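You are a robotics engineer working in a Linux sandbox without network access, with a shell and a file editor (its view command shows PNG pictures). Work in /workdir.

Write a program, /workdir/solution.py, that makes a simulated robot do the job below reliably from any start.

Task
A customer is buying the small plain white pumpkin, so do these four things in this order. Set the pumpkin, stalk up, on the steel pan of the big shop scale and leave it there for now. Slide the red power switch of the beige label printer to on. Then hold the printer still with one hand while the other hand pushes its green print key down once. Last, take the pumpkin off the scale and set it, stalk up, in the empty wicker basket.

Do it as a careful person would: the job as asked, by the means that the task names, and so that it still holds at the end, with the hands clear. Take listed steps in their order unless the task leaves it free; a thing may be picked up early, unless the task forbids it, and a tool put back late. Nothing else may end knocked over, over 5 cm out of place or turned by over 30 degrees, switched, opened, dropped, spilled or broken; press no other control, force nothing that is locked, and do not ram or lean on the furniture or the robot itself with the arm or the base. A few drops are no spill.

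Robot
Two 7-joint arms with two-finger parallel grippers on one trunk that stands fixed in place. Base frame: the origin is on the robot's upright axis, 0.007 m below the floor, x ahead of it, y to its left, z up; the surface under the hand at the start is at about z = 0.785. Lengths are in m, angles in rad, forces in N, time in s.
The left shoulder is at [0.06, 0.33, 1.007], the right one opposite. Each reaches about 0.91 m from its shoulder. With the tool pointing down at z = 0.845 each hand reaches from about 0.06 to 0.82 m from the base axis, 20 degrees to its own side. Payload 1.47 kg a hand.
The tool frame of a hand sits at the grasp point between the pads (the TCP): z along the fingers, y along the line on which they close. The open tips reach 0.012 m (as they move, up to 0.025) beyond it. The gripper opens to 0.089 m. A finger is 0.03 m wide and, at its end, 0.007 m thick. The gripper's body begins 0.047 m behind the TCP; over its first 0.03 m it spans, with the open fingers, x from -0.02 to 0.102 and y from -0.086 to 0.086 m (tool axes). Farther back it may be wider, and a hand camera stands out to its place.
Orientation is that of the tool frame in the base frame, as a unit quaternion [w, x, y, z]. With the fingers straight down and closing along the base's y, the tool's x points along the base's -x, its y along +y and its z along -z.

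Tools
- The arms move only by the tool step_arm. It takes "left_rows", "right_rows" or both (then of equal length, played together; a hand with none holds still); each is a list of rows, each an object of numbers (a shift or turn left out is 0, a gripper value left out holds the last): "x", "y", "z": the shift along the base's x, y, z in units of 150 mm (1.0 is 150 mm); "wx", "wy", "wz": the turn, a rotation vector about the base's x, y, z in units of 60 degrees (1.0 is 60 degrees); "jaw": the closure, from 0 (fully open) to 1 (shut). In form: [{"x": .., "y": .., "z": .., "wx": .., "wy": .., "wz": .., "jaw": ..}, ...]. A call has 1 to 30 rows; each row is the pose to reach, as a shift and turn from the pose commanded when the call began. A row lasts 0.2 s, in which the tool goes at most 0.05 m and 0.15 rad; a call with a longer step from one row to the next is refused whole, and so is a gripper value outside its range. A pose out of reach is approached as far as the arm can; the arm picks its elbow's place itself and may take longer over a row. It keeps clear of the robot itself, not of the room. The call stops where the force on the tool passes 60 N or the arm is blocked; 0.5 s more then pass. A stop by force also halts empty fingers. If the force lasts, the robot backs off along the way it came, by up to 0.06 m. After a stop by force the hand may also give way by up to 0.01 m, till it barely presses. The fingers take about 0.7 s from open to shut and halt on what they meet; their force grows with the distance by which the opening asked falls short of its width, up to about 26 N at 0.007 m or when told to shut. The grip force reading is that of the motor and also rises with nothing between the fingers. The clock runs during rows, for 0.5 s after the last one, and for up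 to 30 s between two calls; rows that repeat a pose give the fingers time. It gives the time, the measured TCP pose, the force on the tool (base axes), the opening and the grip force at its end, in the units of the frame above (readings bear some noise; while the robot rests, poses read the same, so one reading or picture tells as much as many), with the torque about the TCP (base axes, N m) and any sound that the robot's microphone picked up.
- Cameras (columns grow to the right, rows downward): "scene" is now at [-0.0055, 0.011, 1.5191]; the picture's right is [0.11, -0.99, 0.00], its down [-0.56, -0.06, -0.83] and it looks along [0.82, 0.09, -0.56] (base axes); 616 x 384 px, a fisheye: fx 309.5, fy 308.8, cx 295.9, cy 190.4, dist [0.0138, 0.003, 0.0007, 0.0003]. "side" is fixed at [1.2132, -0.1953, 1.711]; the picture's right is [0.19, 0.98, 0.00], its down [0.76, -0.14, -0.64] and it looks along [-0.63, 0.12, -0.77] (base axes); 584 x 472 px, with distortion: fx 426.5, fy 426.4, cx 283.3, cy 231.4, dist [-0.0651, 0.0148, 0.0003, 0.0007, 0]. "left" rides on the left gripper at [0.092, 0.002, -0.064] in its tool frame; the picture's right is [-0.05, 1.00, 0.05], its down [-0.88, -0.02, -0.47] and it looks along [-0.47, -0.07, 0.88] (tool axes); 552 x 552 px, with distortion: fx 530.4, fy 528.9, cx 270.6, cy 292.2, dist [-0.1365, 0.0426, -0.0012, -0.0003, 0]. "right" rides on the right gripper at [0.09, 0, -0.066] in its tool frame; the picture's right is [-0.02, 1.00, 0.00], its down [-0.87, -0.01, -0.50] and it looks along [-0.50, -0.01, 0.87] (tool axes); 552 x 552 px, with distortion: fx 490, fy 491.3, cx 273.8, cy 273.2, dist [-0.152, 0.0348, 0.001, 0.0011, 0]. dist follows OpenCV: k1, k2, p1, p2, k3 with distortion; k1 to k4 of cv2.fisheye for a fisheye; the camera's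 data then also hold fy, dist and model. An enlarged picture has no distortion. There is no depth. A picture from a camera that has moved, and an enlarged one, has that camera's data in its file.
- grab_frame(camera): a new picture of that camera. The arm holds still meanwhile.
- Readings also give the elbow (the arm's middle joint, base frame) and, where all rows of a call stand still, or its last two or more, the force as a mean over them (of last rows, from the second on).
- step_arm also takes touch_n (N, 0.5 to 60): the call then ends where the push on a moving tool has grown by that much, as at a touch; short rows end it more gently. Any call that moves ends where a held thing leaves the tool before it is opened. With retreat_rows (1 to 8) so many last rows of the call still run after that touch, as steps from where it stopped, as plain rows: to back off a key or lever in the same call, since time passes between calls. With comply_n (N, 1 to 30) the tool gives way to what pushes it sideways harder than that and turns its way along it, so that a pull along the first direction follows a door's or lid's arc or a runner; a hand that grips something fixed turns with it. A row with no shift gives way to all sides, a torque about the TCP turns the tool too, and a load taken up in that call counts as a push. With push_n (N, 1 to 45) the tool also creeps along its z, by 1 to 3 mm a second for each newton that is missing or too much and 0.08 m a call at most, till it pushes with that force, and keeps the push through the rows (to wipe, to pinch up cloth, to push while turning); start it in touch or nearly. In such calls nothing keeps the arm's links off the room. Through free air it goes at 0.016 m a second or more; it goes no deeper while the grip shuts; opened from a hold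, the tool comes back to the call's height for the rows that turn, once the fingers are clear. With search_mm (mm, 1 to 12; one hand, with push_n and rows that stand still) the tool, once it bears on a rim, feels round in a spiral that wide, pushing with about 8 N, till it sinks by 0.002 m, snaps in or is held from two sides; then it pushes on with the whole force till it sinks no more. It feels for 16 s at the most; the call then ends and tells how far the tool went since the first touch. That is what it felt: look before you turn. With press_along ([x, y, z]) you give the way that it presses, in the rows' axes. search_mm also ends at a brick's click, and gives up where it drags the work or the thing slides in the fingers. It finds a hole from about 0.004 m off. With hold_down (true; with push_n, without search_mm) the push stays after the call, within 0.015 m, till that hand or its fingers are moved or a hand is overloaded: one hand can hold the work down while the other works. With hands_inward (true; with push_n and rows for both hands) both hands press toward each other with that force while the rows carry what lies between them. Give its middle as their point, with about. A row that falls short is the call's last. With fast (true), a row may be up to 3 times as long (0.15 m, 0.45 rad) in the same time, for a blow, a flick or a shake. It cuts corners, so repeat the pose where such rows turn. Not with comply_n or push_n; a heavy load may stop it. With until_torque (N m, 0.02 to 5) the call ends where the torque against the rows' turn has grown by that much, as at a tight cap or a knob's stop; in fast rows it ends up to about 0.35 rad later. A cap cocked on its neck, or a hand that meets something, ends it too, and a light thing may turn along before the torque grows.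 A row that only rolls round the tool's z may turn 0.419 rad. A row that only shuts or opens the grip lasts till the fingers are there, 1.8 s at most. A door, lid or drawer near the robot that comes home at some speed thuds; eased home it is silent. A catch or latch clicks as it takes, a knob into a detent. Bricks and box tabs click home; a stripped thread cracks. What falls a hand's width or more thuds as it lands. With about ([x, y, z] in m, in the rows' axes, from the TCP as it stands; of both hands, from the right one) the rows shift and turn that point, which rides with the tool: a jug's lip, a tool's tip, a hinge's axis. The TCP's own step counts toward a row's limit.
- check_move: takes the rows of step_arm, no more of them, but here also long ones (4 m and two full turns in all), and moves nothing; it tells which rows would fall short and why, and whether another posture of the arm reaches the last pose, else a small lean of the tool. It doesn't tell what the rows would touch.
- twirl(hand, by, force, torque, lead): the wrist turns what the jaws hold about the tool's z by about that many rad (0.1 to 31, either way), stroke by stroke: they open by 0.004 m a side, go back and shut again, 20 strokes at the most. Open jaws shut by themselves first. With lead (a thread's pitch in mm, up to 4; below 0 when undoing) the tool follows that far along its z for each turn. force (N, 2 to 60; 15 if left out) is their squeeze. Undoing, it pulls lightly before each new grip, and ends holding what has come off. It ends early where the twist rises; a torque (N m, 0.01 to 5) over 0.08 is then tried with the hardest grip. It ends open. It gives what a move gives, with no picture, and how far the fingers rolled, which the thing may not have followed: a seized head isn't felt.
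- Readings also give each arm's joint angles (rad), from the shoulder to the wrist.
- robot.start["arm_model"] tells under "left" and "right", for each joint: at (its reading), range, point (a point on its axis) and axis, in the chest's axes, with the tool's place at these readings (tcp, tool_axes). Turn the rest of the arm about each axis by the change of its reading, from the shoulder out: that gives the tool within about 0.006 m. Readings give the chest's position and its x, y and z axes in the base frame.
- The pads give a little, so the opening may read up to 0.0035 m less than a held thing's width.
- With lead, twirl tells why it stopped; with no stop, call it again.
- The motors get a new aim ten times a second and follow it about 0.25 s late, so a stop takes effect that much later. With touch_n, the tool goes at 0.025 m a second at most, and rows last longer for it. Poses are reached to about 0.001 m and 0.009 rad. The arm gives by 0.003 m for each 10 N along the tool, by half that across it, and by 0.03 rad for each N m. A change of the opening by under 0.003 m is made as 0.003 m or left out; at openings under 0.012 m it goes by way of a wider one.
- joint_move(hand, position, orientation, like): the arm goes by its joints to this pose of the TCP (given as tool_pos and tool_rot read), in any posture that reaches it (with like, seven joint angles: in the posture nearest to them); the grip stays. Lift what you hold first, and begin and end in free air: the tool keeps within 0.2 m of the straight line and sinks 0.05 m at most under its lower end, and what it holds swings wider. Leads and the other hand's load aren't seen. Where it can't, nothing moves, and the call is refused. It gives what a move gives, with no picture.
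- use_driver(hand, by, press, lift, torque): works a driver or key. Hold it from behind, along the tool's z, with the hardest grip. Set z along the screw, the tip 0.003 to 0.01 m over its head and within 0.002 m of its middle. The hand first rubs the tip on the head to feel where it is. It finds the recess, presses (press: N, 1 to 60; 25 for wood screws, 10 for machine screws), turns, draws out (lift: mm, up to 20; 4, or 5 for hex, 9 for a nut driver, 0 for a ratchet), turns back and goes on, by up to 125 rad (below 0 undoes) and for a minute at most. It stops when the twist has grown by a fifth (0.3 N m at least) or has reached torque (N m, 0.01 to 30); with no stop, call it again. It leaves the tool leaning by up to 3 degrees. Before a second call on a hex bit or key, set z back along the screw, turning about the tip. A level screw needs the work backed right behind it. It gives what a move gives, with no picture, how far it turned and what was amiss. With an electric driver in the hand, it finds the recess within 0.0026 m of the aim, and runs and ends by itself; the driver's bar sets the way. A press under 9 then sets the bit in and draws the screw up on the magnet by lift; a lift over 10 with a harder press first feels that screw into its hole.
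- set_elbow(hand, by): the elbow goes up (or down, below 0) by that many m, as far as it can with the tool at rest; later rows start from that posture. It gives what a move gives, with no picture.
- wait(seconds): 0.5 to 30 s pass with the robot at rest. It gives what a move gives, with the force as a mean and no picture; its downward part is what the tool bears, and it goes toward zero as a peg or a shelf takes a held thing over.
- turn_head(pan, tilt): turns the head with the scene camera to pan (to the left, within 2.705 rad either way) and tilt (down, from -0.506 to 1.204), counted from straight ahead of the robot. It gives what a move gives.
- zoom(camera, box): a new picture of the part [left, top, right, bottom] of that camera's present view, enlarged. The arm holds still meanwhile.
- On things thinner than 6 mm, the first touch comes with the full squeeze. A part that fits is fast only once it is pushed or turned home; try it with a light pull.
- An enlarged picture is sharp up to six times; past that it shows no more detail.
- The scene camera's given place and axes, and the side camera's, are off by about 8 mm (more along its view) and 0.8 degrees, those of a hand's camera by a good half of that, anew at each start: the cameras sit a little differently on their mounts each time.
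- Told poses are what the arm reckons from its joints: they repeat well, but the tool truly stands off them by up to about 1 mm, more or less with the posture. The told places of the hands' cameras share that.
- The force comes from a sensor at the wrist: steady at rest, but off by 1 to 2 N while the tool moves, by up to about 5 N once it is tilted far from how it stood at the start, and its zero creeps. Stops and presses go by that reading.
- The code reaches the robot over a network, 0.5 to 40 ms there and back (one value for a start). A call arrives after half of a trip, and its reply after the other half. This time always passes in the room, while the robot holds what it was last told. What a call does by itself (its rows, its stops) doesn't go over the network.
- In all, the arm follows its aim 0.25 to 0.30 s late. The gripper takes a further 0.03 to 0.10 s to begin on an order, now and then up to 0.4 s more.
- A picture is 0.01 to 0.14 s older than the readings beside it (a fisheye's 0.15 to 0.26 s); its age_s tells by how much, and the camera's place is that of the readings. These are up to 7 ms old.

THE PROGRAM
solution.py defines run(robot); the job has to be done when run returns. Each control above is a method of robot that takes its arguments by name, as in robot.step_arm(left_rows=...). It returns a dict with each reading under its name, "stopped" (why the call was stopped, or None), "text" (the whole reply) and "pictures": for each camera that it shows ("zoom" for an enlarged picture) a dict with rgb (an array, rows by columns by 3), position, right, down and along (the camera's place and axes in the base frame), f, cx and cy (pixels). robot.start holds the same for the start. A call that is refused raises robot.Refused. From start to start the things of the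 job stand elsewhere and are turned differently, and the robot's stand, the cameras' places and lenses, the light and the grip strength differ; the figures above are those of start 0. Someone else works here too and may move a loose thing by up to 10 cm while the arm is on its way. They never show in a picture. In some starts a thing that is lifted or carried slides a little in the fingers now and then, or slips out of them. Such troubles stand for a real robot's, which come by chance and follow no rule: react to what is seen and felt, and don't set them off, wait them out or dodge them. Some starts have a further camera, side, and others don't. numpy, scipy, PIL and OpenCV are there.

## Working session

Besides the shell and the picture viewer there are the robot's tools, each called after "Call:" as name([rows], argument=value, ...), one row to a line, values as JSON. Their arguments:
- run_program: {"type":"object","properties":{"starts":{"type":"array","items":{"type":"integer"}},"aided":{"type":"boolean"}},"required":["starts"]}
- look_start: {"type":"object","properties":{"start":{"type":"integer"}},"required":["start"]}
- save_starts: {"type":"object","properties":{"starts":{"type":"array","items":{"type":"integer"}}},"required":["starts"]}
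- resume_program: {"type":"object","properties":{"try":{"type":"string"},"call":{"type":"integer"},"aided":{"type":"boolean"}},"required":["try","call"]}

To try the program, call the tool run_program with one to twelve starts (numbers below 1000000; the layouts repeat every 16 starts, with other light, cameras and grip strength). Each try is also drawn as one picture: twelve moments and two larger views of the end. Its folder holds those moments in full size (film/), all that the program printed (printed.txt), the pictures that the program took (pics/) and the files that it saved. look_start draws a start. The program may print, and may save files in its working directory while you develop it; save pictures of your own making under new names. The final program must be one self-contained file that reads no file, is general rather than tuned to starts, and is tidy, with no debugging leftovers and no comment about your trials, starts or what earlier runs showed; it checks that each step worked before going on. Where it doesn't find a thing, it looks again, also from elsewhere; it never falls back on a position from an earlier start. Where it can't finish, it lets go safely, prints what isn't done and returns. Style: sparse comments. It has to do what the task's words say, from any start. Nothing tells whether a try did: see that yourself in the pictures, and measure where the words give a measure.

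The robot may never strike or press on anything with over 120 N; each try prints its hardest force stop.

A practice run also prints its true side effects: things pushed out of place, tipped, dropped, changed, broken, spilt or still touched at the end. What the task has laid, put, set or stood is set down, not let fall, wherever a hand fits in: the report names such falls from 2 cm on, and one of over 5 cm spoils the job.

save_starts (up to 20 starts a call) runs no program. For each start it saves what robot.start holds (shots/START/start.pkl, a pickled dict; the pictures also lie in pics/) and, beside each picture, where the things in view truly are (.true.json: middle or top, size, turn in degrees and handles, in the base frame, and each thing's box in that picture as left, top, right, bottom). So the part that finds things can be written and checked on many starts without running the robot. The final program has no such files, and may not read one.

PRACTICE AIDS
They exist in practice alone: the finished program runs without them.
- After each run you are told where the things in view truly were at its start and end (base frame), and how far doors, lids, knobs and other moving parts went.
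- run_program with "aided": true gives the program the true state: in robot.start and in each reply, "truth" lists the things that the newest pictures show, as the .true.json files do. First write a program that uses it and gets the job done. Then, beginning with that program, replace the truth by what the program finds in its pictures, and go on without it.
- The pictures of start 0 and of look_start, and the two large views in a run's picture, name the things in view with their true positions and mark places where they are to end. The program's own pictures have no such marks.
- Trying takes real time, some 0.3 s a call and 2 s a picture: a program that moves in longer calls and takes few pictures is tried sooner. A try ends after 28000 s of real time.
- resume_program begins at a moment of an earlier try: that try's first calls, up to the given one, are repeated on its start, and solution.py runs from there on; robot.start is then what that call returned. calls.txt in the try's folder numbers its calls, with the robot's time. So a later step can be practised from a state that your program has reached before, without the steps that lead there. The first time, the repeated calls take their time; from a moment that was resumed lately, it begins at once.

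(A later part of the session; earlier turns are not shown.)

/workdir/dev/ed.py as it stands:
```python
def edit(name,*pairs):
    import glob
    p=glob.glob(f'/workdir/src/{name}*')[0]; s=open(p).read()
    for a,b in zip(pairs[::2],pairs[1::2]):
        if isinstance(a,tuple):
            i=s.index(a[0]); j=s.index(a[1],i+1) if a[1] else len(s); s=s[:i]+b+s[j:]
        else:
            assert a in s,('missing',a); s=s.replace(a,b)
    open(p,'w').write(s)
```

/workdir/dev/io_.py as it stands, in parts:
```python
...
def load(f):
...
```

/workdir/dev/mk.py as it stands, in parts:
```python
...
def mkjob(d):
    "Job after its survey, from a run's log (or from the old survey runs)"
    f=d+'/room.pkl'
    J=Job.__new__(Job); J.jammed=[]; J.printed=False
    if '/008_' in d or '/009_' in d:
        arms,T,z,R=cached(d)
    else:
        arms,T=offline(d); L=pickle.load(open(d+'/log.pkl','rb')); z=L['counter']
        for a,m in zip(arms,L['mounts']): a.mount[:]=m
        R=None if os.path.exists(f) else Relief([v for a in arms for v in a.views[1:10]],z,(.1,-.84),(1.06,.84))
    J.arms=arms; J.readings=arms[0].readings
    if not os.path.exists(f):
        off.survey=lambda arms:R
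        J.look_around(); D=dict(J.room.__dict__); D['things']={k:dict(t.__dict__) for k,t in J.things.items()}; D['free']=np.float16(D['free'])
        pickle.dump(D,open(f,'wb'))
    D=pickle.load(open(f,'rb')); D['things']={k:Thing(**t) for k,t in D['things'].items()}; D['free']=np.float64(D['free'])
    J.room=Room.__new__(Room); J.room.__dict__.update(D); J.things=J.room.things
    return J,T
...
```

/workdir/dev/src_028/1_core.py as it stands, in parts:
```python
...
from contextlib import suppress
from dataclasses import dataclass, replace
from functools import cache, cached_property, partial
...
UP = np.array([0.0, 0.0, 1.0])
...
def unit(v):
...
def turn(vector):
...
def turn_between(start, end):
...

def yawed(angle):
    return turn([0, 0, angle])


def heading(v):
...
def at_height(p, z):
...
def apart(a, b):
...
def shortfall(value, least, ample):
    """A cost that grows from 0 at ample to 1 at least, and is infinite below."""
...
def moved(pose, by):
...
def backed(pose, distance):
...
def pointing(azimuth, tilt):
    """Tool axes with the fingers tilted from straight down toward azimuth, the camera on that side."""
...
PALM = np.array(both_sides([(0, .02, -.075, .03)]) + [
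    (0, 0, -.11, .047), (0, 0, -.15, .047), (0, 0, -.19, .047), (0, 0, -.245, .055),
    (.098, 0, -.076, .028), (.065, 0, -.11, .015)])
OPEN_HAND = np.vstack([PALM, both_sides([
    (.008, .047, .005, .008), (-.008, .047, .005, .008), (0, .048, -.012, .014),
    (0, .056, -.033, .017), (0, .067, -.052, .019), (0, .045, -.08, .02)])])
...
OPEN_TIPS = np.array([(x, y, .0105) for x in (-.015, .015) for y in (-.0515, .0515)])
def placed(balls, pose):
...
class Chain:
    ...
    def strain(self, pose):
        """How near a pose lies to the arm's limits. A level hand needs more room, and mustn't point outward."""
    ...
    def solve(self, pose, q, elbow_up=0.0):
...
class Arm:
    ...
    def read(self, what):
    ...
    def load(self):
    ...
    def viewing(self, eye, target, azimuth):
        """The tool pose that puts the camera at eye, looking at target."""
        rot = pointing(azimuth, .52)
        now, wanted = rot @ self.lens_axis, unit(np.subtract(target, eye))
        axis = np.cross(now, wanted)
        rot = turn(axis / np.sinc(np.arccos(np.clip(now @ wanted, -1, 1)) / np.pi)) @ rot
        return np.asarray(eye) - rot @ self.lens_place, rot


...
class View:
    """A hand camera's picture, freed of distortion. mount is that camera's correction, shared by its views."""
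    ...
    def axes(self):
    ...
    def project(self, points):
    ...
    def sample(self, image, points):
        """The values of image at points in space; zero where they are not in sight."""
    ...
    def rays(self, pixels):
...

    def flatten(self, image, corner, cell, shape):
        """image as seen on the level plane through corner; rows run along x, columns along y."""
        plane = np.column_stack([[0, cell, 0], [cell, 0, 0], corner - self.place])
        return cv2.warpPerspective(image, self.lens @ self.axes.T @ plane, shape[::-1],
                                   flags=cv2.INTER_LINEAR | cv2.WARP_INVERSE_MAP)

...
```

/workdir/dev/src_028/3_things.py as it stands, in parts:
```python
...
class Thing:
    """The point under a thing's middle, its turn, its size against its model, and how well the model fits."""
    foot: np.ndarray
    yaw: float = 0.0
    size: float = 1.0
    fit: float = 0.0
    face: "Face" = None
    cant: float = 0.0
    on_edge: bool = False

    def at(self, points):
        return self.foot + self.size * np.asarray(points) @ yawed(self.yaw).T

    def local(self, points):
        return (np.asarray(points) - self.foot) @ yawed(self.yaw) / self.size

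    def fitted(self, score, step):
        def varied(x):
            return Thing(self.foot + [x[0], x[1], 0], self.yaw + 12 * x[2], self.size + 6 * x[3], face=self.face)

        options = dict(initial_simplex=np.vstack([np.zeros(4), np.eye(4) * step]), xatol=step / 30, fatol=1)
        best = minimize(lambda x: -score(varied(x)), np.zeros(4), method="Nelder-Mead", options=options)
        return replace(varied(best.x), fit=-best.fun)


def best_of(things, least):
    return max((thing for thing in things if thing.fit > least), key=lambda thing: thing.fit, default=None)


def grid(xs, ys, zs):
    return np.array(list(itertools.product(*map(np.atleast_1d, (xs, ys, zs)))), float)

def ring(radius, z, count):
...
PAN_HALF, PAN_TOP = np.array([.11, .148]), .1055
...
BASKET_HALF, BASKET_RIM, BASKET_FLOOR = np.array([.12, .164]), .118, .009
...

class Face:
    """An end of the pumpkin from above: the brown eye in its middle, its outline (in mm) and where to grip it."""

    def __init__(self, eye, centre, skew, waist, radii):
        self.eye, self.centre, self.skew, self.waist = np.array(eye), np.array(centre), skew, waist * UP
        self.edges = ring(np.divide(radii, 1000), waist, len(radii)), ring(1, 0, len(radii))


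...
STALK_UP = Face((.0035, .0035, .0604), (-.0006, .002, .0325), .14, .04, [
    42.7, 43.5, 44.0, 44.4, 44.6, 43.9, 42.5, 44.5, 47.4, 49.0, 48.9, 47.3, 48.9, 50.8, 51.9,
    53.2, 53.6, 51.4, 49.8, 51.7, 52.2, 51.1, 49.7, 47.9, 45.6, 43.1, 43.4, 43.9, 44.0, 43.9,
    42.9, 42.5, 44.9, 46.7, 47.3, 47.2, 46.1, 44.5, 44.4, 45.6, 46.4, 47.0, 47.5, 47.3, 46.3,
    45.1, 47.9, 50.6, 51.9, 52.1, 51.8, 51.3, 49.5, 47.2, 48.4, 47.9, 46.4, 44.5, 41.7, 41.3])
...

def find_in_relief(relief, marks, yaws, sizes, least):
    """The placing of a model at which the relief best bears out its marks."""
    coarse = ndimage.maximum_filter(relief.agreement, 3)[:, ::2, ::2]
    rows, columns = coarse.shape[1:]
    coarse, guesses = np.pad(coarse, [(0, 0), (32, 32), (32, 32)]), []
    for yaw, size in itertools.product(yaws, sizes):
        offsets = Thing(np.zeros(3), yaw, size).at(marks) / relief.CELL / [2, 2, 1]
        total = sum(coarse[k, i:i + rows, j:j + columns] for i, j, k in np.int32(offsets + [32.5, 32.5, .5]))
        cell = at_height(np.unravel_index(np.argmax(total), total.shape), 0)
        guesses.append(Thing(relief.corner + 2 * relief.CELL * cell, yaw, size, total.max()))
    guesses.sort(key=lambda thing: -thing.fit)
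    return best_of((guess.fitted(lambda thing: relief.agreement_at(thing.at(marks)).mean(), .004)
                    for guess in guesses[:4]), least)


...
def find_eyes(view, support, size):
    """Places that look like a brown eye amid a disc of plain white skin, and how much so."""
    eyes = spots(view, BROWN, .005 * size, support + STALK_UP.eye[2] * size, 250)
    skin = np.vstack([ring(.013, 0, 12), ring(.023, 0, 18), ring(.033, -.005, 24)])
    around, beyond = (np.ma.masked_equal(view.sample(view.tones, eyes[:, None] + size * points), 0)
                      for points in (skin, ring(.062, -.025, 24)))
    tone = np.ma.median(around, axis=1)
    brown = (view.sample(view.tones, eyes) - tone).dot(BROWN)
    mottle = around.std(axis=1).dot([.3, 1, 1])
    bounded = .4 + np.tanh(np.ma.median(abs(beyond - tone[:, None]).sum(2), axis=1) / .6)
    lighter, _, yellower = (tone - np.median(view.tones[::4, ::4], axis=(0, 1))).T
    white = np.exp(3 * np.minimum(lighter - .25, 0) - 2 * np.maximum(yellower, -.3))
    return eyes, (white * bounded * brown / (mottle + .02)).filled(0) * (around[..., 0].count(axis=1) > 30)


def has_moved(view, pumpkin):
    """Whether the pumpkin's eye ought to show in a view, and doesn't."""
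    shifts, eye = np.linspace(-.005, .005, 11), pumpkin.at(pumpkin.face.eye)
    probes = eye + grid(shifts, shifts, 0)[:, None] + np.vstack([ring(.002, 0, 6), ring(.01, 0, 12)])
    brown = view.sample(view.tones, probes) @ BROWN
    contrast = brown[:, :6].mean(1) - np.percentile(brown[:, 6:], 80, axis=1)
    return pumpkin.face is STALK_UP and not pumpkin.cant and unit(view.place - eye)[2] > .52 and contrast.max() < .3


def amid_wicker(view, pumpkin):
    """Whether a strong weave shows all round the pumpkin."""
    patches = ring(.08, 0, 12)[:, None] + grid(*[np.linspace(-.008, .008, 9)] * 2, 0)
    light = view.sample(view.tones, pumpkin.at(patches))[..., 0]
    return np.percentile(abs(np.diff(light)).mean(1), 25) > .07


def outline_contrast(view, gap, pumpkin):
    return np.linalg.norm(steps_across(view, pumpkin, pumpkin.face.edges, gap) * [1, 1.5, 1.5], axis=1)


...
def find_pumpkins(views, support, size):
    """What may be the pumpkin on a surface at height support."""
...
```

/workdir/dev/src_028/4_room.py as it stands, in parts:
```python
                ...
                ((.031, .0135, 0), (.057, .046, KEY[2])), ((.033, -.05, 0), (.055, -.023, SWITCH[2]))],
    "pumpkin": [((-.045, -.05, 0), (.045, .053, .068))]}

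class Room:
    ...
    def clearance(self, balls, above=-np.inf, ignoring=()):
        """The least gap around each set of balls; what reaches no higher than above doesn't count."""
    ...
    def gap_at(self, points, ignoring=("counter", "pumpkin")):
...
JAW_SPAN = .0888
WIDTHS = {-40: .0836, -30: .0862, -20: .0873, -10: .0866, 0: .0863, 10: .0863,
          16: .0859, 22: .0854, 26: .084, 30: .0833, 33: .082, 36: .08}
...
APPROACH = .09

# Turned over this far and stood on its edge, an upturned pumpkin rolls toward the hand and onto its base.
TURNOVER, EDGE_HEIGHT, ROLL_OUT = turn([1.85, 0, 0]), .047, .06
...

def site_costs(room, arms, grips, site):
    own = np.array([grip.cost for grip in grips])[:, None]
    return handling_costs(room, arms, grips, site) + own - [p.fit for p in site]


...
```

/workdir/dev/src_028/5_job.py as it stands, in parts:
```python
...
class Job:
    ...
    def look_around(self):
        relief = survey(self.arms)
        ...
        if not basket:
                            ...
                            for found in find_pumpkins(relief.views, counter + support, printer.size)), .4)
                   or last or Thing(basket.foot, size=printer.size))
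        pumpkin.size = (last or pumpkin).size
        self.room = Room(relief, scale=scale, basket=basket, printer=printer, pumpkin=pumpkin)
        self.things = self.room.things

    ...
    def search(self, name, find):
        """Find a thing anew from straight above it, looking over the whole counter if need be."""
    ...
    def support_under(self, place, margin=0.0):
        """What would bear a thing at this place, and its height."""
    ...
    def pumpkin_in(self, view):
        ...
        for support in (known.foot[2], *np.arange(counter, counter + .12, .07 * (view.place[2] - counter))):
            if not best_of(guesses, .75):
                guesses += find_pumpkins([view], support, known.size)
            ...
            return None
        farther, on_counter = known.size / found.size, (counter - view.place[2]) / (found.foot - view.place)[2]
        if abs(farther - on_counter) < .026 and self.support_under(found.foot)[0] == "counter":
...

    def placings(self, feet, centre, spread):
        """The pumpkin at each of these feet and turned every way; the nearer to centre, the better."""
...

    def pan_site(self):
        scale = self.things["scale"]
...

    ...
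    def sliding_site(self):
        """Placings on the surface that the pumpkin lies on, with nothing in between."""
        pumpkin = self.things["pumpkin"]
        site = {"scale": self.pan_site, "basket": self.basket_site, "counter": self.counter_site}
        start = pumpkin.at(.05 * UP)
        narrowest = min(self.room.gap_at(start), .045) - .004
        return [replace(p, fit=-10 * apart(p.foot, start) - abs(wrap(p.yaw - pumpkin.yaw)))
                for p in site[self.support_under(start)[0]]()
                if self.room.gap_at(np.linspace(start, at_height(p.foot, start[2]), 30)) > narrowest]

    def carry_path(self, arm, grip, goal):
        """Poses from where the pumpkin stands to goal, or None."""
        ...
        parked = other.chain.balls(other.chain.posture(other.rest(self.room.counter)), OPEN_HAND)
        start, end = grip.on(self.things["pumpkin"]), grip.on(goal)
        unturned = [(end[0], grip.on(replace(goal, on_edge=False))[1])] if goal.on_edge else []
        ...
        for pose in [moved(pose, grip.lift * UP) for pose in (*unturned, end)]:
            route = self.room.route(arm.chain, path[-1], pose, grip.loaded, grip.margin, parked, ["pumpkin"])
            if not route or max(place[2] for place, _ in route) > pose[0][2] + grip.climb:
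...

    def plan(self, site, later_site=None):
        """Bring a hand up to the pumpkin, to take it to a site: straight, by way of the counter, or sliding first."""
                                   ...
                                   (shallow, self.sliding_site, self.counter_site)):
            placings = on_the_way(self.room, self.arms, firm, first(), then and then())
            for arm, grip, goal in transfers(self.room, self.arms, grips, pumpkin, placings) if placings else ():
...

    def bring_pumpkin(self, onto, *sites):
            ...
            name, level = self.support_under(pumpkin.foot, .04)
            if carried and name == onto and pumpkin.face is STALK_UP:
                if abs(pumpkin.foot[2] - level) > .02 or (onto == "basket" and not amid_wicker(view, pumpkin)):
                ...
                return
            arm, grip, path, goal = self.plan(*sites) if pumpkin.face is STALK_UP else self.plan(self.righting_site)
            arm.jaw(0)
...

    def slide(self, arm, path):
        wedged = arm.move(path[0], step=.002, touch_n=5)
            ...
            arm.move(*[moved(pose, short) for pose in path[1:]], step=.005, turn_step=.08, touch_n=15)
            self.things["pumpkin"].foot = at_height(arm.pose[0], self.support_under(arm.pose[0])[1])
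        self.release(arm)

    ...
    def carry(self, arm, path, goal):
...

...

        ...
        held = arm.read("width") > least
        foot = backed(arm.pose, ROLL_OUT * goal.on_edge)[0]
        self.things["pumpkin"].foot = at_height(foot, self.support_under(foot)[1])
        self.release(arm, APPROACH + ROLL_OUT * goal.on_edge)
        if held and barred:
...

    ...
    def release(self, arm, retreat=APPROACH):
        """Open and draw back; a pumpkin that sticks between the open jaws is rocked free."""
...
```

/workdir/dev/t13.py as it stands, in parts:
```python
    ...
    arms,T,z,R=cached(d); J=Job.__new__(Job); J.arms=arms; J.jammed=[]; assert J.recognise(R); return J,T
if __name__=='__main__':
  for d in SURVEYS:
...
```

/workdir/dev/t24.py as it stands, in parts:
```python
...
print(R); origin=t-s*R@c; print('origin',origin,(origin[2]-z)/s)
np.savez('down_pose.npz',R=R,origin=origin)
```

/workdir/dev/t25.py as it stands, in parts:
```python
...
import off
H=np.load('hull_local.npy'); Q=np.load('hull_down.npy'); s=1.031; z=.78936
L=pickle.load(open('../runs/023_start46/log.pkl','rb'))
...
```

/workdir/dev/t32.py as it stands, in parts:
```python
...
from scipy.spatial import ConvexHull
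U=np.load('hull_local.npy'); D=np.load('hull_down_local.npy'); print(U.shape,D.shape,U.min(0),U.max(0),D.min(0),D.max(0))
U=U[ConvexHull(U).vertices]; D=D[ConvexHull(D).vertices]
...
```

```bash
cd /workdir/dev && cat > model1.py <<'E'
"collect posed views of the pumpkin"
from off import *
C0=np.array([0,.002,.034])           # body origin in the old upright frame
sets=[]
ring9=[View(p,np.zeros(6)) for p in pickle.load(open('ringfix.pkl','rb'))]
H=np.load('hull9.npy'); Lc=np.load('hull_local.npy'); R=yawed(np.radians(-2)); o=H.mean(0)-1.055*R@Lc.mean(0)
sets.append(dict(name='ring9',pics=[(p,np.zeros(6)) for p in pickle.load(open('ringfix.pkl','rb'))],R=R,c=o+1.055*R@C0,s=1.055,up=True))
L=pickle.load(open('../runs/023_start46/log.pkl','rb')); D=np.load('down_pose.npz')
sets.append(dict(name='ring46',pics=[(p,L['mounts'][n=='left']) for n,p,r in L['looks'][16:]],R=D['R'],c=D['origin']+1.031*D['R']@C0,s=1.031,up=False))
for d in sorted(glob.glob('../runs/01[679]*/trace.txt')+glob.glob('../runs/02[17]*/trace.txt')):
    d=os.path.dirname(d); L=pickle.load(open(d+'/log.pkl','rb'))
    if 'counter' not in L: continue
    i=[i for i,(n,p,r) in enumerate(L['looks']) if 'pick' in r['tag']]
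    l=[l for l in open(d+'/trace.txt') if l.startswith('SEE pumpkin [')]
    if not i or not l: continue
    n,p,r=L['looks'][i[0]-1]; v=View(p,L['mounts'][n=='left']); f=best_of(find_pumpkins([v],L['counter'],float(re.search(r'size (\S+)',l[0])[1])),.9)
    if f: sets.append(dict(name=d[8:],pics=[(p,L['mounts'][n=='left'])],R=yawed(f.yaw),c=f.at(C0),s=f.size,up=True))
print([s['name'] for s in sets]); pickle.dump(sets,open('sets.pkl','wb'))
E
python3 model1.py; cat > model2.py <<'E'
"edge rays from the merged hull, then a ball model"
from off import *
C0=np.array([0,.002,.034]); sets=pickle.load(open('sets.pkl','rb')); D=np.load('down_pose.npz')
U=np.load('hull_local.npy'); Q=(np.load('hull_down.npy')-D['origin'])@D['R']/1.031
cloud=np.vstack([U[U[:,2]>.028],Q[Q[:,2]<.032]])-C0
for S in sets: S['views']=[View(*p) for p in S['pics']]
N=120
def spokes(v,S):
    w=unit(S['c']-v.place); a=unit(np.cross(w,v.axes[:,1])); return w,ring(1,0,N)@np.array([a,np.cross(w,a),w])
def radii(v,S,B):
    w,sp=spokes(v,S); P=S['s']*B[:,:3]@S['R'].T; dist=np.linalg.norm(S['c']-v.place); k=dist/(dist+P@w)
    al=P@sp.T; ac=(P*P).sum(1)[:,None]-(P@w)[:,None]**2-al**2; h=(S['s']*B[:,3:])**2-ac
    return (np.where(h>0,al+np.sqrt(abs(h)),0)*k[:,None]).max(0)
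def edges(S,B,win):
    out=[]
    for j,v in enumerate(S['views']):
        w,sp=spokes(v,S); r=radii(v,S,B); t=np.arange(-win,win+1e-9,.0001)
        T=[v.sample(v.tones,S['c']+sp[:,None]*(r[:,None]+t+g)[...,None]) for g in (-.0005,.0005)]
        G=np.linalg.norm((T[0]-T[1])*[1,1.5,1.5],axis=2)*(T[0][...,0]*T[1][...,0]!=0); i=G.argmax(1); g=G.max(1)
        ok=(g>.15)&(i>1)&(i<len(t)-2)
        P=S['c']+sp*(r+t[i])[:,None]; d=P-v.place; d/=np.linalg.norm(d,axis=1)[:,None]
        out.append((P[ok],d[ok],sp[ok]))
    return out
def body(S,e): return (e[0]-S['c'])@S['R']/S['s'],e[1]@S['R'],e[2]@S['R']
def dist(B,P,d):
    X=B[:,:3]-P[:,None]; X=X-(X*d[:,None]).sum(2)[...,None]*d[:,None]; n=np.linalg.norm(X,axis=2); i=(n-B[:,3]).argmin(1); k=np.arange(len(P))
    return n[k,i]-B[i,3],i,X[k,i]/n[k,i,None]
def fitballs(B,P,d,its=25):
    B=B.copy()
    for it in range(its):
        e,i,g=dist(B,P,d); w=1/np.sqrt(1+(e/.0005)**2)
        for b in range(len(B)):
            m=i==b; J=np.column_stack([g[m],-np.ones(m.sum())])*w[m,None]
            B[b]-=np.linalg.solve(J.T@J+.6*np.eye(4),J.T@(e[m]*w[m]))
    return B
def repose(S,E,B):
    P=np.vstack([e[0] for e in E]); d=np.vstack([e[1] for e in E]); one=len(E)==1
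    def var(x): return dict(S,R=turn(x[:3]*([0,0,1] if S['up'] else 1))@S['R'],c=S['c']+x[3:6]*[1,1,not S['up']],s=S['s']+x[6]*(S['name']!='ring9'))
    r=least_squares(lambda x:np.r_[dist(B,*body(var(x),(P,d,d))[:2])[0],1e-4*x],np.zeros(7),loss='cauchy',f_scale=.0005,x_scale=.001); S.update(var(r.x))
def recentre(B,e):
    "a view's own small offset (camera calibration) taken out"
    P,d,sp=e
    for _ in range(3):
        r=dist(B,P,d)[0]; w=1/np.sqrt(1+(r/.0005)**2); P=P-np.linalg.solve((sp*w[:,None]).T@(sp*w[:,None])+3*np.eye(3),sp.T@(r*w*w))
    return P,d
if __name__=='__main__':
    B=np.column_stack([cloud[::2]*(1-.0012/np.linalg.norm(cloud[::2],axis=1))[:,None],np.full(len(cloud[::2]),.0012)])
    E=[body(S,e) for S in sets for e in edges(S,B,.0025)]; P,d=(np.vstack([e[k] for e in E]) for k in (0,1)); print(len(P))
    lobes=np.radians([22,57,93,120,167,207,252,294,328]); dirs=cloud/np.linalg.norm(cloud,axis=1)[:,None]; B=[]
    for a in lobes:
        for el in np.radians([-52,-30,-10,10,30,52]):
            u=np.array([np.cos(a)*np.cos(el),np.sin(a)*np.cos(el),np.sin(el)]); p=cloud[np.argmax(dirs@u)]; n=unit(p/[.047**2,.047**2,.034**2]); B.append([*(p-.018*n),.018])
    B=fitballs(np.array(B),P,d)
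    for it in range(4):
        EE=[edges(S,B,.002) for S in sets]
        for S,E in zip(sets,EE): repose(S,E,B)
        E=[recentre(B,body(S,e)) for S,E in zip(sets,EE) for e in E if len(e[0])>20]; P,d=(np.vstack([e[k] for e in E]) for k in (0,1))
        B=fitballs(B,P,d); e,i,_=dist(B,P,d); print(len(P),np.percentile(abs(e)*1000,[50,75,90,97]),np.sort(np.bincount(i,minlength=len(B)))[:8])
    for S in sets: del S['views']
    pickle.dump((B,sets,P,d),open('balls.pkl','wb')); print([round(S['s'],3) for S in sets]); print([round(S['s'],3) for S in pickle.load(open('sets.pkl','rb'))])
E
time python3 model2.py | sed 's/np.float64//g'
```

```text
['ring9', 'ring46', '016_start32', '016_start33', '016_start34', '016_start35', '016_start37', '017_start33', '017_start37', '017_start38', '017_start39', '017_start40', '017_start42', '019_start37', '019_start38', '019_start40', '019_start41', '019_start46', '021_start13', '021_start37', '021_start38', '021_start40', '027_start1', '027_start11', '027_start12', '027_start2', '027_start3', '027_start4']
7816
7543 [0.1707 0.3135 0.5347 0.9471] [0 0 0 0 1 1 1 4]
7774 [0.1646 0.301  0.5023 0.8662] [0 0 0 0 1 1 2 5]
7830 [0.1552 0.285  0.4624 0.767 ] [0 0 0 0 1 1 3 3]
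7857 [0.1462 0.266  0.4308 0.7288] [0 0 0 0 2 2 3 3]
[(1.055), (1.028), (1.028), (0.935), (0.961), (0.946), (0.937), (0.935), (0.936), (1.023), (1.019), (0.951), (0.93), (0.938), (1.023), (0.952), (1.051), (1.031), (0.936), (0.938), (1.021), (0.951), (0.935), (0.974), (0.937), (0.962), (0.945), (0.923)]
[1.055, 1.031, (1.031), (0.936), (0.964), (0.948), (0.938), (0.937), (0.937), (1.025), (1.021), (0.952), (0.929), (0.94), (1.025), (0.953), (1.053), (1.034), (0.938), (0.94), (1.023), (0.953), (0.937), (0.976), (0.937), (0.964), (0.947), (0.924)]
real	0m13.803s
user	0m17.336s
sys	0m0.679s
```

```bash
cd /workdir/dev && cat > model3.py <<'E'
from model2 import *
import model2
B,sets,P,d=pickle.load(open('balls.pkl','rb'))
for S in sets: S['views']=[View(*p) for p in S['pics']]
def cost(B): return np.log1p((dist(B,P,d)[0]/.0005)**2).mean()
def prune(B): return min((np.delete(B,b,0) for b in range(len(B))),key=cost)
rng=np.random.default_rng(0)
while len(B)>40: B=fitballs(prune(B),P,d,4)
for it in range(30):
    e,i,g=dist(B,P,d); k=rng.choice(len(e),p=np.clip(e,0,.001)**2/(np.clip(e,0,.001)**2).sum()); r=rng.uniform(.01,.02)
    new=np.r_[B[i[k],:3]-g[k]*(B[i[k],3]+e[k]-r),r]; B2=fitballs(prune(fitballs(np.vstack([B,new]),P,d,6)),P,d,4)
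    if cost(B2)<cost(B): B=B2
for it in range(2):
    EE=[edges(S,B,.0015) for S in sets]
    for S,E in zip(sets,EE): repose(S,E,B)
    E=[recentre(B,body(S,e)) for S,E in zip(sets,EE) for e in E if len(e[0])>20]; P,d=(np.vstack([e[k] for e in E]) for k in (0,1))
    B=fitballs(B,P,d); e,i,_=dist(B,P,d); print(len(P),np.percentile(abs(e)*1000,[50,75,90,97]),np.sort(np.bincount(i,minlength=len(B)))[:8])
old=pickle.load(open('sets.pkl','rb')); k=np.mean([a['s']/b['s'] for a,b in zip(sets[2:],old[2:])]); print('scale',k)
print('shift',np.mean([(a['c']-b['c'])@b['R'] for a,b in zip(sets[2:],old[2:])],0),np.degrees(np.mean([turn_between(b['R'],a['R'])[2] for a,b in zip(sets[2:],old[2:])])))
for S,z in zip(sets,(.8065,.78936)): print('lowest',(S['c'][2]+S['s']*(B[:,:3]@S['R'][2]-B[:,3]).min()-z),S['R'][2])
print('z range',(B[:,2]-B[:,3]).min(),(B[:,2]+B[:,3]).max(),'r',B[:,3].min(),B[:,3].max())
for l,w in WIDTHS.items():
    a=(yawed(np.interp(l,(10,30),(0,.14)))@turn([0,-np.radians(l),0]))[:,0]; print(l,w,round((B[:,:3]@a+B[:,3]).max()-(B[:,:3]@a-B[:,3]).min()-w,4),end='; ')
ims=[]
for S in sets[:2]:
    for v in S['views'][::4][:5]:
        w,sp=spokes(v,S); c=np.int32(v.project(S['c'])); im=cv2.getRectSubPix(v.rgb,(280,280),c.astype(float))[...,::-1].copy()
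        for u in v.project(S['c']+sp*radii(v,S,B)[:,None])-c+139.5: im[min(279,int(u[1]+.5)),min(279,int(u[0]+.5))]=(0,0,255)
        ims.append(im)
cv2.imwrite('m.png',np.vstack([np.hstack(ims[:5]),np.hstack(ims[5:])]))
for S in sets: del S['views']
pickle.dump((B,sets,P,d),open('balls40.pkl','wb'))
E
time python3 model3.py
```

```text
7776 [0.1382 0.2443 0.3953 0.6122] [35 36 48 57 57 60 62 64]
7783 [0.1338 0.239  0.3817 0.5866] [34 36 48 58 60 60 61 64]
scale 0.9972522777913504
shift [ 0.0002 -0.0005  0.    ] 0.16740038334298352
lowest -0.001474428712221032 [0. 0. 1.]
lowest -0.0015606884041935443 [-0.0721  0.1276 -0.9892]
z range -0.0353975627604273 0.029171358234401715 r 0.012044630030642855 0.0274552226164173
-40 0.0836 0.0024; -30 0.0862 0.0021; -20 0.0873 0.0022; -10 0.0866 0.003; 0 0.0863 0.0028; 10 0.0863 0.0022; 16 0.0859 0.002; 22 0.0854 0.0017; 26 0.084 0.0023; 30 0.0833 0.0019; 33 0.082 0.0024; 36 0.08 0.0035; 
real	1m7.162s
user	1m0.709s
sys	0m7.130s
```

View /workdir/dev/m.png

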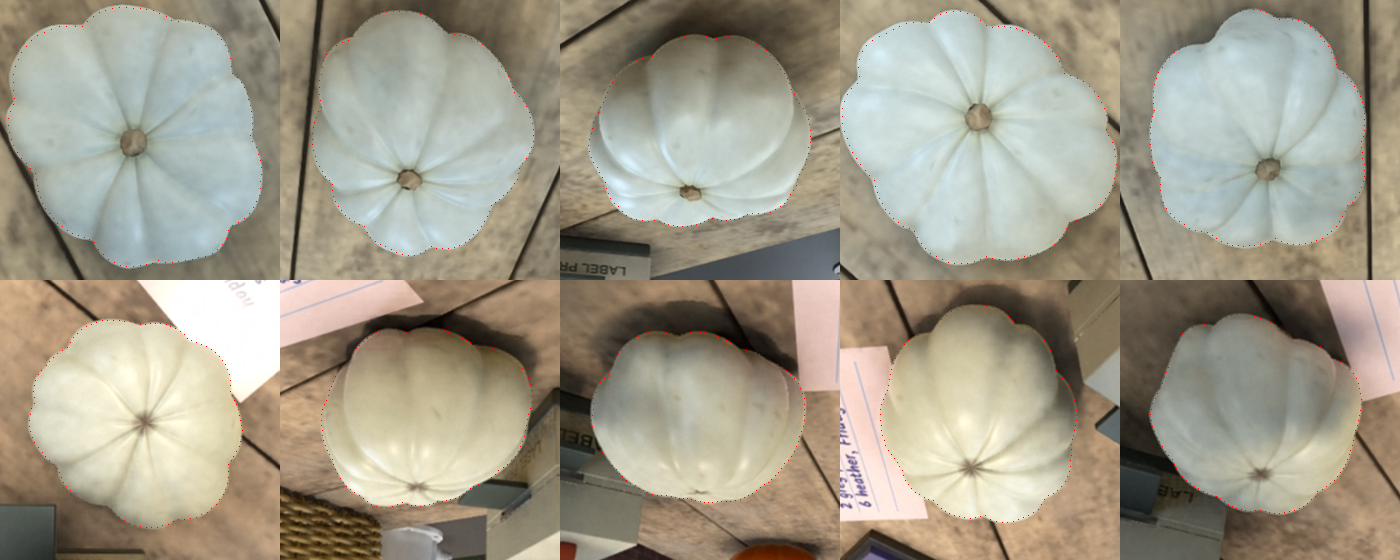

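```bash
cd /workdir/dev; cat > model4.py <<'E'
from model2 import *
B,sets,P,d=pickle.load(open('balls40.pkl','rb')); sh=np.array([.0008,-.0005,.0015])
for up,guess in ((True,(.0035,.0015,.0264)),(False,(-.004,0,-.03))):
    A=np.zeros((3,3)); b=np.zeros(3); rays=[]
    for S in sets:
        if S['up']!=up: continue
        for p in S['pics']:
            v=View(*p); g=S['c']+S['s']*S['R']@guess; e,lk=find_eyes(v,g[2]-.0604*S['s'],S['s']); k=np.linalg.norm(e-g,axis=1); 
            if k.min()>.008: continue
            e=e[k.argmin()]; o=(e-S['c'])@S['R']/S['s']; u=unit(e-v.place)@S['R']; M=np.eye(3)-np.outer(u,u); A+=M; b+=M@o; rays.append((M,o,u,lk[k.argmin()]))
    x=np.linalg.solve(A,b); print(x+sh,len(rays),[(int(np.degrees(np.arccos(abs(u[2])))),round(float(np.linalg.norm(M@(o-x)))*1000,1),round(float(l))) for M,o,u,l in rays][:26:2])
B[:,:3]+=sh; B=B[np.argsort(heading(B))]
t=['(%.1f, %.1f, %.1f, %.1f)'%tuple(1000*b) for b in B]
open('balls.txt','w').write(',\n'.join('    '+', '.join(t[i:i+4]) for i in range(0,40,4)).replace('-0.0,','0.0,'))
E
python3 model4.py; head -3 balls.txt
```

```text
[0.0043 0.0019 0.0262] 47 [(6, 0.8, 13), (7, 0.2, 10), (8, 0.5, 10), (9, 0.1, 11), (62, 0.9, 20), (32, 0.6, 14), (9, 0.2, 12), (53, 0.5, 15), (33, 0.4, 8), (7, 0.4, 18), (55, 0.6, 8), (1, 0.0, 14), (0, 0.3, 17)]
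[-0.0024  0.0017 -0.0309] 9 [(8, 0.6, 11), (38, 0.5, 8), (48, 0.9, 3), (51, 0.8, 2), (43, 1.2, 5)]
    (-13.7, -5.6, -4.2, 27.5), (-20.6, -9.8, -1.0, 22.7), (-25.4, -13.5, 4.8, 18.4), (-25.8, -14.5, 10.3, 17.5),
    (-24.1, -14.8, 14.9, 15.8), (-10.3, -23.1, 7.2, 22.4), (-5.3, -14.7, -9.8, 23.4), (-7.7, -28.7, 5.2, 19.7),
    (-4.1, -19.0, -1.2, 26.9), (7.9, -19.8, -10.7, 22.0), (13.7, -30.0, 3.1, 22.1), (11.9, -25.2, -5.3, 22.8),
```

```bash
cd /workdir/dev && python3 - <<'E'
from ed import edit
balls=open('balls.txt').read()
edit('3',
'''    face: "Face" = None
    cant: float = 0.0
    on_edge: bool = False
''','',
', face=self.face)',')',
('class Face:','def find_in_relief'),'''# The pumpkin as balls (in mm) about its centre, narrowest along x; the brown eyes are its stalk and its navel.
PUMPKIN = .001 * np.array([
'''+balls+'''])
STALK, NAVEL = np.array([.0043, .0019, .0262]), np.array([-.0024, .0017, -.0309])
BROWN, SPOKES = np.array([-.5, .7, 1]), ring(1, 0, 72)


@dataclass(eq=False)
class Pumpkin(Thing):
    """The pumpkin, lying any way up."""
    axes: np.ndarray = field(default_factory=partial(np.eye, 3))

    @property
    def tilt(self):
        return np.arccos(np.clip(self.axes[2, 2], -1, 1))

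    @cached_property
    def centre(self):
        return self.at(((PUMPKIN[:, 3] - PUMPKIN[:, :3] @ self.axes[2]).max() - .0014) * UP)

    def farther(self, view, factor):
        """The pumpkin that looks the same in a view, but is so many times as far off."""
        return replace(self, foot=view.place + (self.foot - view.place) * factor, size=self.size * factor)


''',
'STALK_UP.eye[2] * size, 250','.059 * size, 250',
('def has_moved','def amid_wicker'),'''def has_moved(view, pumpkin):
    """Whether the stalk ought to show in a view, and doesn't."""
    shifts, stalk = np.linspace(-.005, .005, 11), pumpkin.centre + pumpkin.size * pumpkin.axes @ STALK
    probes = grid(shifts, shifts, 0)[:, None] + np.vstack([ring(.002, 0, 6), ring(.01, 0, 12)])
    brown = view.sample(view.tones, stalk + probes @ pumpkin.axes.T) @ BROWN
    contrast = brown[:, :6].mean(1) - np.percentile(brown[:, 6:], 80, axis=1)
    return unit(view.place - stalk) @ pumpkin.axes[:, 2] > .52 and contrast.max() < .3


''',
('def outline_contrast',None),'''def outline(axes, eye, distance):
    """How far the pumpkin reaches from an eye along each spoke, seen from that distance up the z axis."""
    centres = (PUMPKIN[:, :3] - eye) @ axes.T
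    along = centres @ SPOKES.T
    inside = PUMPKIN[:, 3:] ** 2 + along ** 2 - (centres[:, :2] ** 2).sum(1, keepdims=True)
    return ((along + np.sqrt(abs(inside))) * (inside > 0) / (1 - centres[:, 2:] / distance)).max(0)


TIPPINGS = np.array([turn(v) for v in grid(*[np.arange(-9, 10) * .12] * 2, 0) if v @ v < 1.2])
ASPECTS = [(eye, tippings, np.array([outline(axes, eye, .25) for axes in tippings]))
           for eye, tippings in ((STALK, TIPPINGS), (NAVEL, TIPPINGS * [1, -1, -1]))]


def fit_outline(view, spot, size):
    """The pumpkin with an eye at spot that best explains the edges; its fit is the share of its outline that shows."""
    sight, step, spokes = view.place - spot, .00025, np.arange(len(SPOKES))
    facing, distance = turn_onto(UP, sight), np.linalg.norm(sight)
    tones = view.sample(view.tones, spot + SPOKES[:, None] * step * np.arange(440)[:, None] @ facing.T)

    def contrast(gap):
        inner, outer = np.roll(tones, gap, 1), np.roll(tones, -gap, 1)
        return np.tanh(np.linalg.norm((inner - outer) * (inner * outer != 0) * [4, 6, 6], axis=2))

    def along_outline(edges, eye, x, beyond=0):
        reach = x[3] * outline(turn(x[:3]), eye, distance / x[3]) + beyond
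        return ndimage.map_coordinates(edges, [spokes, reach / step], order=1)

    def refined(edges, eye, x, spread):
        x, score = maximise(lambda x: along_outline(edges, eye, x).mean(), x, spread * np.array([1, 1, 1, .5]))
        return score, eye, x

    coarse, fine, guesses = contrast(8), contrast(3), []
    for eye, tippings, outlines in ASPECTS:
        sizes = size * np.array([.96, 1, 1.04])
        reaches = np.int32(sizes[:, None, None] * outlines / step + .5)
        scores = np.array([np.roll(coarse, -spin, 0)[spokes, reaches].mean(2) for spin in spokes])
        best = scores.max((1, 2))
        for spin in np.argsort(-best * (best == ndimage.maximum_filter1d(best, 5, mode="wrap")))[:4]:
            i, j = np.unravel_index(np.argmax(scores[spin]), scores.shape[1:])
            turned = turn_between(np.eye(3), yawed(heading(SPOKES[spin])) @ tippings[j])
            guesses.append(refined(coarse, eye, np.r_[turned, sizes[i]], .04))
    _, eye, x = refined(fine, *max(guesses, key=lambda guess: guess[0])[1:], .02)
    on, *off = (along_outline(fine, eye, x, beyond) for beyond in (0, -.0027, .0027))
    found = Pumpkin(np.zeros(3), size=x[3], fit=np.mean(on > sum(off)), axes=facing @ turn(x[:3]))
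    centre = spot - found.size * found.axes @ eye
    if found.tilt < .06:
        found = replace(found, axes=yawed(heading(found.axes[:, 0])))
    return replace(found, foot=centre - found.centre)


def find_pumpkins(views, support, size):
    """What may be the pumpkin on a surface at height support."""
    seen = [(view, *eye) for view in views for eye in zip(*find_eyes(view, support, size)) if eye[1] > 1]
    if not seen:
        return []
    views, eyes, likeness = map(np.array, zip(*seen))
    distances = np.linalg.norm(eyes[:, None] - eyes, axis=2)
    votes, found = (distances < .006) @ likeness, []
    while votes.any() and len(found) < 8 and not best_of(found, .8):
        same = distances[np.argmax(votes)] < .006
        votes[same] = 0
        view, eye = min(zip(views[same], eyes[same]), key=lambda pair: apart(pair[0].place, pair[1]))
        pumpkin = fit_outline(view, eye, size)
        found.append(pumpkin.farther(view, view.share_to(pumpkin.foot, support)))
    return [thing for thing in found if abs(thing.size / size - 1) < .06]


''',
('    def fitted','def best_of'),'''    def fitted(self, score, step):
        def varied(x):
            return Thing(at_height(x, self.foot[2]), *x[2:])

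        x, fit = maximise(lambda x: score(varied(x)), [*self.foot[:2], self.yaw, self.size], step * np.r_[1, 1, 12, 6])
        return replace(varied(x), fit=fit)


def maximise(score, start, steps):
    options = dict(initial_simplex=np.eye(len(steps) + 1)[:, 1:], xatol=1 / 30, fatol=1)
    best = minimize(lambda x: -score(start + x * steps), 0 * steps, method="Nelder-Mead", options=options)
    return start + best.x * steps, -best.fun


''')
edit('1',
'import dataclass, replace','import dataclass, field, replace',
'def yawed(angle):','''def turn_onto(start, end):
    start, end = unit(start), unit(end)
    return turn(np.cross(start, end) / np.sinc(np.arccos(np.clip(start @ end, -1, 1)) / np.pi))


def yawed(angle):''',
('        now, wanted = rot @ self.lens_axis','        return np.asarray(eye)'),'''        rot = turn_onto(rot @ self.lens_axis, np.subtract(target, eye)) @ rot
''',
'    def flatten(self','''    def share_to(self, point, z):
        """How many times as far off as a point the line of sight through it comes to height z."""
        return (z - self.place[2]) / (point - self.place)[2]

    def flatten(self''')
edit('4',
'"pumpkin": [((-.045, -.05, 0), (.045, .053, .068))]','"pumpkin": [((-.048, -.048, 0), (.048, .048, .075))]',
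('# Turned over this far','def site_costs'),'''# Stood on its edge like this, the pumpkin rolls toward its base.
ON_EDGE, ROLL_OUT = turn([1.35, 0, 0]), .06


def righted(pumpkin):
    """The pumpkin turned as far toward stalk up as one hold allows."""
    return replace(pumpkin, axes=np.eye(3) if pumpkin.tilt < 1.7 else ON_EDGE)


def retreat_from(pumpkin):
    return APPROACH + ROLL_OUT * (1 < pumpkin.tilt < 2)


class Grip:
    """A way to hold the pumpkin: the lean of the jaws' line, the side that the hand comes from, and its tilt."""
    lift, margin, climb = .035, .03, .4

    def __init__(self, pumpkin, lean, side, tilt):
        size, self.lean, self.width = pumpkin.size, lean, pumpkin.size * WIDTHS[lean]
        jaws = pumpkin.axes @ yawed(np.interp(lean, (10, 30), (0, .14))) @ turn([0, -np.radians(lean), 0])[:, 0]
        axes = yawed(heading(jaws)) @ turn([0, -np.arcsin(jaws[2]), 0])
        self.rot = pumpkin.axes.T @ axes @ pointing(side * np.pi / 2, np.radians(tilt))
        self.offset = side * np.interp(tilt, (-16, 16, 36), (-.005, .005, .003)) * axes[:, 1] @ pumpkin.axes
        self.offset += axes[:, 2] @ pumpkin.axes * self.sunk(pumpkin) / axes[2, 2]
        after = righted(pumpkin)
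        self.offset += after.axes[2] * max(self.sunk(after), 0)
        slope = np.degrees(abs(np.arcsin(jaws[2])))
        self.cost = (8 * shortfall(JAW_SPAN - self.width, -.0002, .0025) + (slope / 25) ** 2 + .6 * ((tilt - 8) / 20) ** 2
                     + (max(slope - 27, abs(lean) - 27, 0) / 3) ** 2 * (1 + abs(tilt) / 36))
        body = (size * ring(.018, 0, 6) - self.offset) @ self.rot
        self.loaded = np.vstack([OPEN_HAND, np.column_stack([body, np.full(6, .034 * size)])])

    def sunk(self, pumpkin):
        """How far the open fingers would reach into what bears the pumpkin."""
        place, rot = self.on(pumpkin)
        return pumpkin.foot[2] + .001 - (place + OPEN_TIPS @ rot.T)[:, 2].min()

    def pose(self, centre, axes):
        return centre + axes @ self.offset, axes @ self.rot

    def on(self, pumpkin):
        return self.pose(pumpkin.centre, pumpkin.axes)


class ShoulderGrip(Grip):
    """A shallow hold from any side, good only for sliding the pumpkin."""
    lift, margin, climb = .004, 0, .015

    def __init__(self, pumpkin, azimuth, tilt):
        self.rot, self.cost, self.loaded = pumpkin.axes.T @ pointing(azimuth, tilt), 4 * tilt ** 2, OPEN_HAND
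        self.offset = -.005 * self.rot[:, 2]


def handling_costs(room, arms, grips, placings):
    """For each arm, grip and placing of the pumpkin: how awkward it is to take or leave it there."""
    centres, axes = np.array([p.centre for p in placings]), np.array([p.axes for p in placings])
    floor, retreat = placings[0].foot[2], retreat_from(placings[0])
    swept = np.vstack([OPEN_HAND - (0, 0, back, 0) for back in np.arange(0, retreat + .01, .03)])
    costs = np.zeros((len(arms), len(grips), len(placings)))
    for i, grip in enumerate(grips):
        pose = grip.pose(centres, axes)
        costs[:, i] = [np.max([arm.chain.strain(p) for p in (pose, moved(pose, .05 * UP), backed(pose, retreat))], 0)
                       for arm in arms]
        costs[:, i] += shortfall((placed(PALM, pose) @ [0, 0, 1, -1]).min(1) - floor, .006, .015)
        near = np.isfinite(costs[:, i]).any(0)
        gap = room.clearance(placed(swept, (pose[0][near], pose[1][near])), floor + .012, ["pumpkin"])
        costs[:, i, near] += 3 * shortfall(gap, -.002, .025)
    return costs


''')
edit('5',
'or last or Thing(basket.foot, size=printer.size))\n        pumpkin.size = (last or pumpkin).size\n','or last or Pumpkin(basket.foot, size=printer.size))\n        pumpkin = replace(pumpkin, size=(last or pumpkin).size)\n',
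('        farther, on_counter =','    def pan_site'),'''        factor, on_counter = known.size / found.size, view.share_to(found.foot, counter)
        if abs(factor - on_counter) < .026 and self.support_under(found.foot)[0] == "counter":
            factor = on_counter
        return found.farther(view, factor)

''',
('    def pan_site','    def carry_path'),'''    def pan_site(self, pumpkin):
        scale = self.things["scale"]
        feet = scale.at(grid((-.04, -.02, 0), np.linspace(-.07, .07, 5), PAN_TOP))
        return placings_at(righted(pumpkin), feet, scale.foot, .09)

    def basket_site(self, pumpkin):
        basket = self.things["basket"]
        feet = basket.at(grid((-.025, 0, .025), np.linspace(-.06, .06, 5), BASKET_FLOOR))
        return placings_at(righted(pumpkin), feet, basket.foot, .12)

    def counter_site(self, pumpkin):
        middle = self.things["scale"].foot * [.6, 0, 1]
        feet = [foot for spot in (middle, pumpkin.foot) for foot in sorted(self.room.bare, key=partial(apart, spot))[:12]]
        return placings_at(pumpkin, np.unique(feet, axis=0), pumpkin.foot, .4)

    def righting_site(self, pumpkin):
        site = self.counter_site(righted(pumpkin))
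        site = [replace(p, foot=p.foot - ROLL_OUT * at_height(p.axes[:, 2], 0) * ROLL_WAY) for p in site]
        return [p for p in site if self.room.gap_at(p.centre) > .06]

    def sliding_site(self, pumpkin):
        """Placings on the surface that the pumpkin lies on, with nothing in between."""
        site = {"scale": self.pan_site, "basket": self.basket_site, "counter": self.counter_site}
        start = pumpkin.at(.05 * UP)
        narrowest = min(self.room.gap_at(start), .045) - .004
        feet = [foot for foot in np.unique([p.foot for p in site[self.support_under(start)[0]](pumpkin)], axis=0)
                if self.room.gap_at(np.linspace(start, at_height(foot, start[2]), 30)) > narrowest]
        return [replace(p, fit=-10 * apart(p.foot, start) - np.linalg.norm(turn_between(p.axes, pumpkin.axes)))
                for p in placings_at(pumpkin, feet, start, 1)]

'''.replace('p.foot - ROLL_OUT * at_height(p.axes[:, 2], 0) * ROLL_WAY','p.foot + ROLL_OUT * at_height(p.axes[:, 2], 0)'),
('        start, end = grip.on(self.things["pumpkin"])','            route = self'),'''        pumpkin = self.things["pumpkin"]
        start, end = grip.on(pumpkin), grip.on(goal)
        path, stages = [start, moved(start, grip.lift * UP)], [end]
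        if pumpkin.tilt - goal.tilt > 1:
            stages.insert(0, (end[0], turn_onto(goal.axes @ pumpkin.axes[2], UP) @ end[1]))
        for pose in [moved(stage, grip.lift * UP) for stage in stages]:
''',
'first(), then and then())','first(pumpkin), then and then(pumpkin))',
'name == onto and pumpkin.face is STALK_UP:','name == onto and pumpkin.tilt < .25:',
'self.plan(*sites) if pumpkin.face is STALK_UP else','self.plan(*sites) if pumpkin.tilt < .7 else',
'''        foot = backed(arm.pose, ROLL_OUT * goal.on_edge)[0]
        self.things["pumpkin"].foot = at_height(foot, self.support_under(foot)[1])
        self.release(arm, APPROACH + ROLL_OUT * goal.on_edge)''','''        self.note_place(arm)
        self.release(arm, retreat_from(goal))''',
'''            self.things["pumpkin"].foot = at_height(arm.pose[0], self.support_under(arm.pose[0])[1])
''','''            self.note_place(arm)
''',
'    def slide(self','''    def note_place(self, arm):
        foot = at_height(arm.pose[0], self.support_under(arm.pose[0])[1])
        self.things["pumpkin"] = replace(self.things["pumpkin"], foot=foot)

    def slide(self''',
'if not best_of(guesses, .75):','if not best_of(guesses, .8):')
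edit('4','def retreat_from','''def placings_at(pumpkin, feet, centre, spread):
    """The pumpkin at each of these feet and turned every way; the nearer to centre, the better."""
    return [replace(pumpkin, foot=foot, axes=yawed(yaw) @ pumpkin.axes, fit=-(apart(foot, centre) / spread) ** 2)
            for foot in feet for yaw in np.arange(24) * np.pi / 12]


def retreat_from''')
E
cat > t34.py <<'E'
"all close search looks: best and second-best candidates"
from off import *
import off
from multiprocessing import Pool
S=[1.025,.94,.965,.95,.925,.935,1.025,1.025,.95,1.055,.93,.975,.94,.935,1.035,1.035]
def one(d):
    L=pickle.load(open(d+'/log.pkl','rb')); out=[]
    if 'counter' not in L: return out
    z=L['counter']; s=S[int(d.split('start')[-1])%16]; last=[]
    for i,(n,p,r) in enumerate(L['looks']):
        if 'search' not in r['tag']: continue
        v=View(p,L['mounts'][n=='left']); h=v.place[2]-z
        if any(np.linalg.norm(v.place-q)<.03 for q in last) or len(last)>40: continue
        last.append(v.place); t=time.time(); G=[]
        for sup in (z,z+.1055*s):
            if not best_of(G,.8): G+=find_pumpkins([v],sup,s)
        f=best_of(G,0)
        if f:
            c=v.project(f.centre); k=.075*v.lens[0,0]/np.linalg.norm(v.place-f.centre)
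            out.append((f.fit,d[8:],i,h,f.size/s,np.degrees(f.tilt),time.time()-t,cv2.resize(cv2.getRectSubPix(v.rgb,(int(2*k),)*2,np.clip(c,0,599)),(110,110),interpolation=3)))
    return out
O=sum(Pool(2).map(one,sorted(os.path.dirname(f) for f in glob.glob('../runs/01[679]*/trace.txt')+glob.glob('../runs/02[1678]*/trace.txt')),1),[])
pickle.dump(O,open('t34.pkl','wb')); print(len(O),np.histogram([o[0] for o in O],np.arange(0,1.06,.05))[0],np.percentile([o[6] for o in O],[10,50,90]))
O=sorted((o for o in O if o[0]>.45),key=lambda o:o[0])[:78]; ims=[]
for o in O:
    im=o[7][...,::-1].copy(); cv2.putText(im,'%.2f t%d h%.2f'%(o[0],o[5],o[3]),(1,10),0,.36,(0,0,255)); cv2.putText(im,'%s#%d'%(o[1].replace('start',''),o[2]),(1,106),0,.36,(0,0,255)); ims.append(im)
ims+=[ims[0]*0]*(-len(ims)%13); cv2.imwrite('m.png',np.vstack([np.hstack(ims[i:i+13]) for i in range(0,len(ims),13)]))
E
time OMP_NUM_THREADS=1 python3 t34.py
```

```text
298 [ 0  0  0  0  1  1  8 13 36 22 36 25  9 10  6  5  8 14 30 55 19] [0.1364 1.1799 1.923 ]
real	3m11.725s
user	5m27.509s
sys	0m3.327s
```

```bash
cd /workdir/dev && cat > t35.py <<'E'
import pickle,cv2,numpy as np,sys
O=pickle.load(open('t34.pkl','rb'))
O=sorted((o for o in O if o[0]>float(sys.argv[1])),key=lambda o:o[0])[:52]; ims=[]
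for o in O:
    im=o[7][...,::-1].copy(); cv2.putText(im,'%.2f t%d h%.2f'%(o[0],o[5],o[3]),(1,10),0,.36,(0,0,255)); cv2.putText(im,'%s#%d'%(o[1].replace('start',''),o[2]),(1,106),0,.36,(0,0,255)); ims.append(im)
ims+=[ims[0]*0]*(-len(ims)%13); cv2.imwrite('m.png',np.vstack([np.hstack(ims[i:i+13]) for i in range(0,len(ims),13)]))
E
python3 t35.py .585
```

```text
(no output)
```

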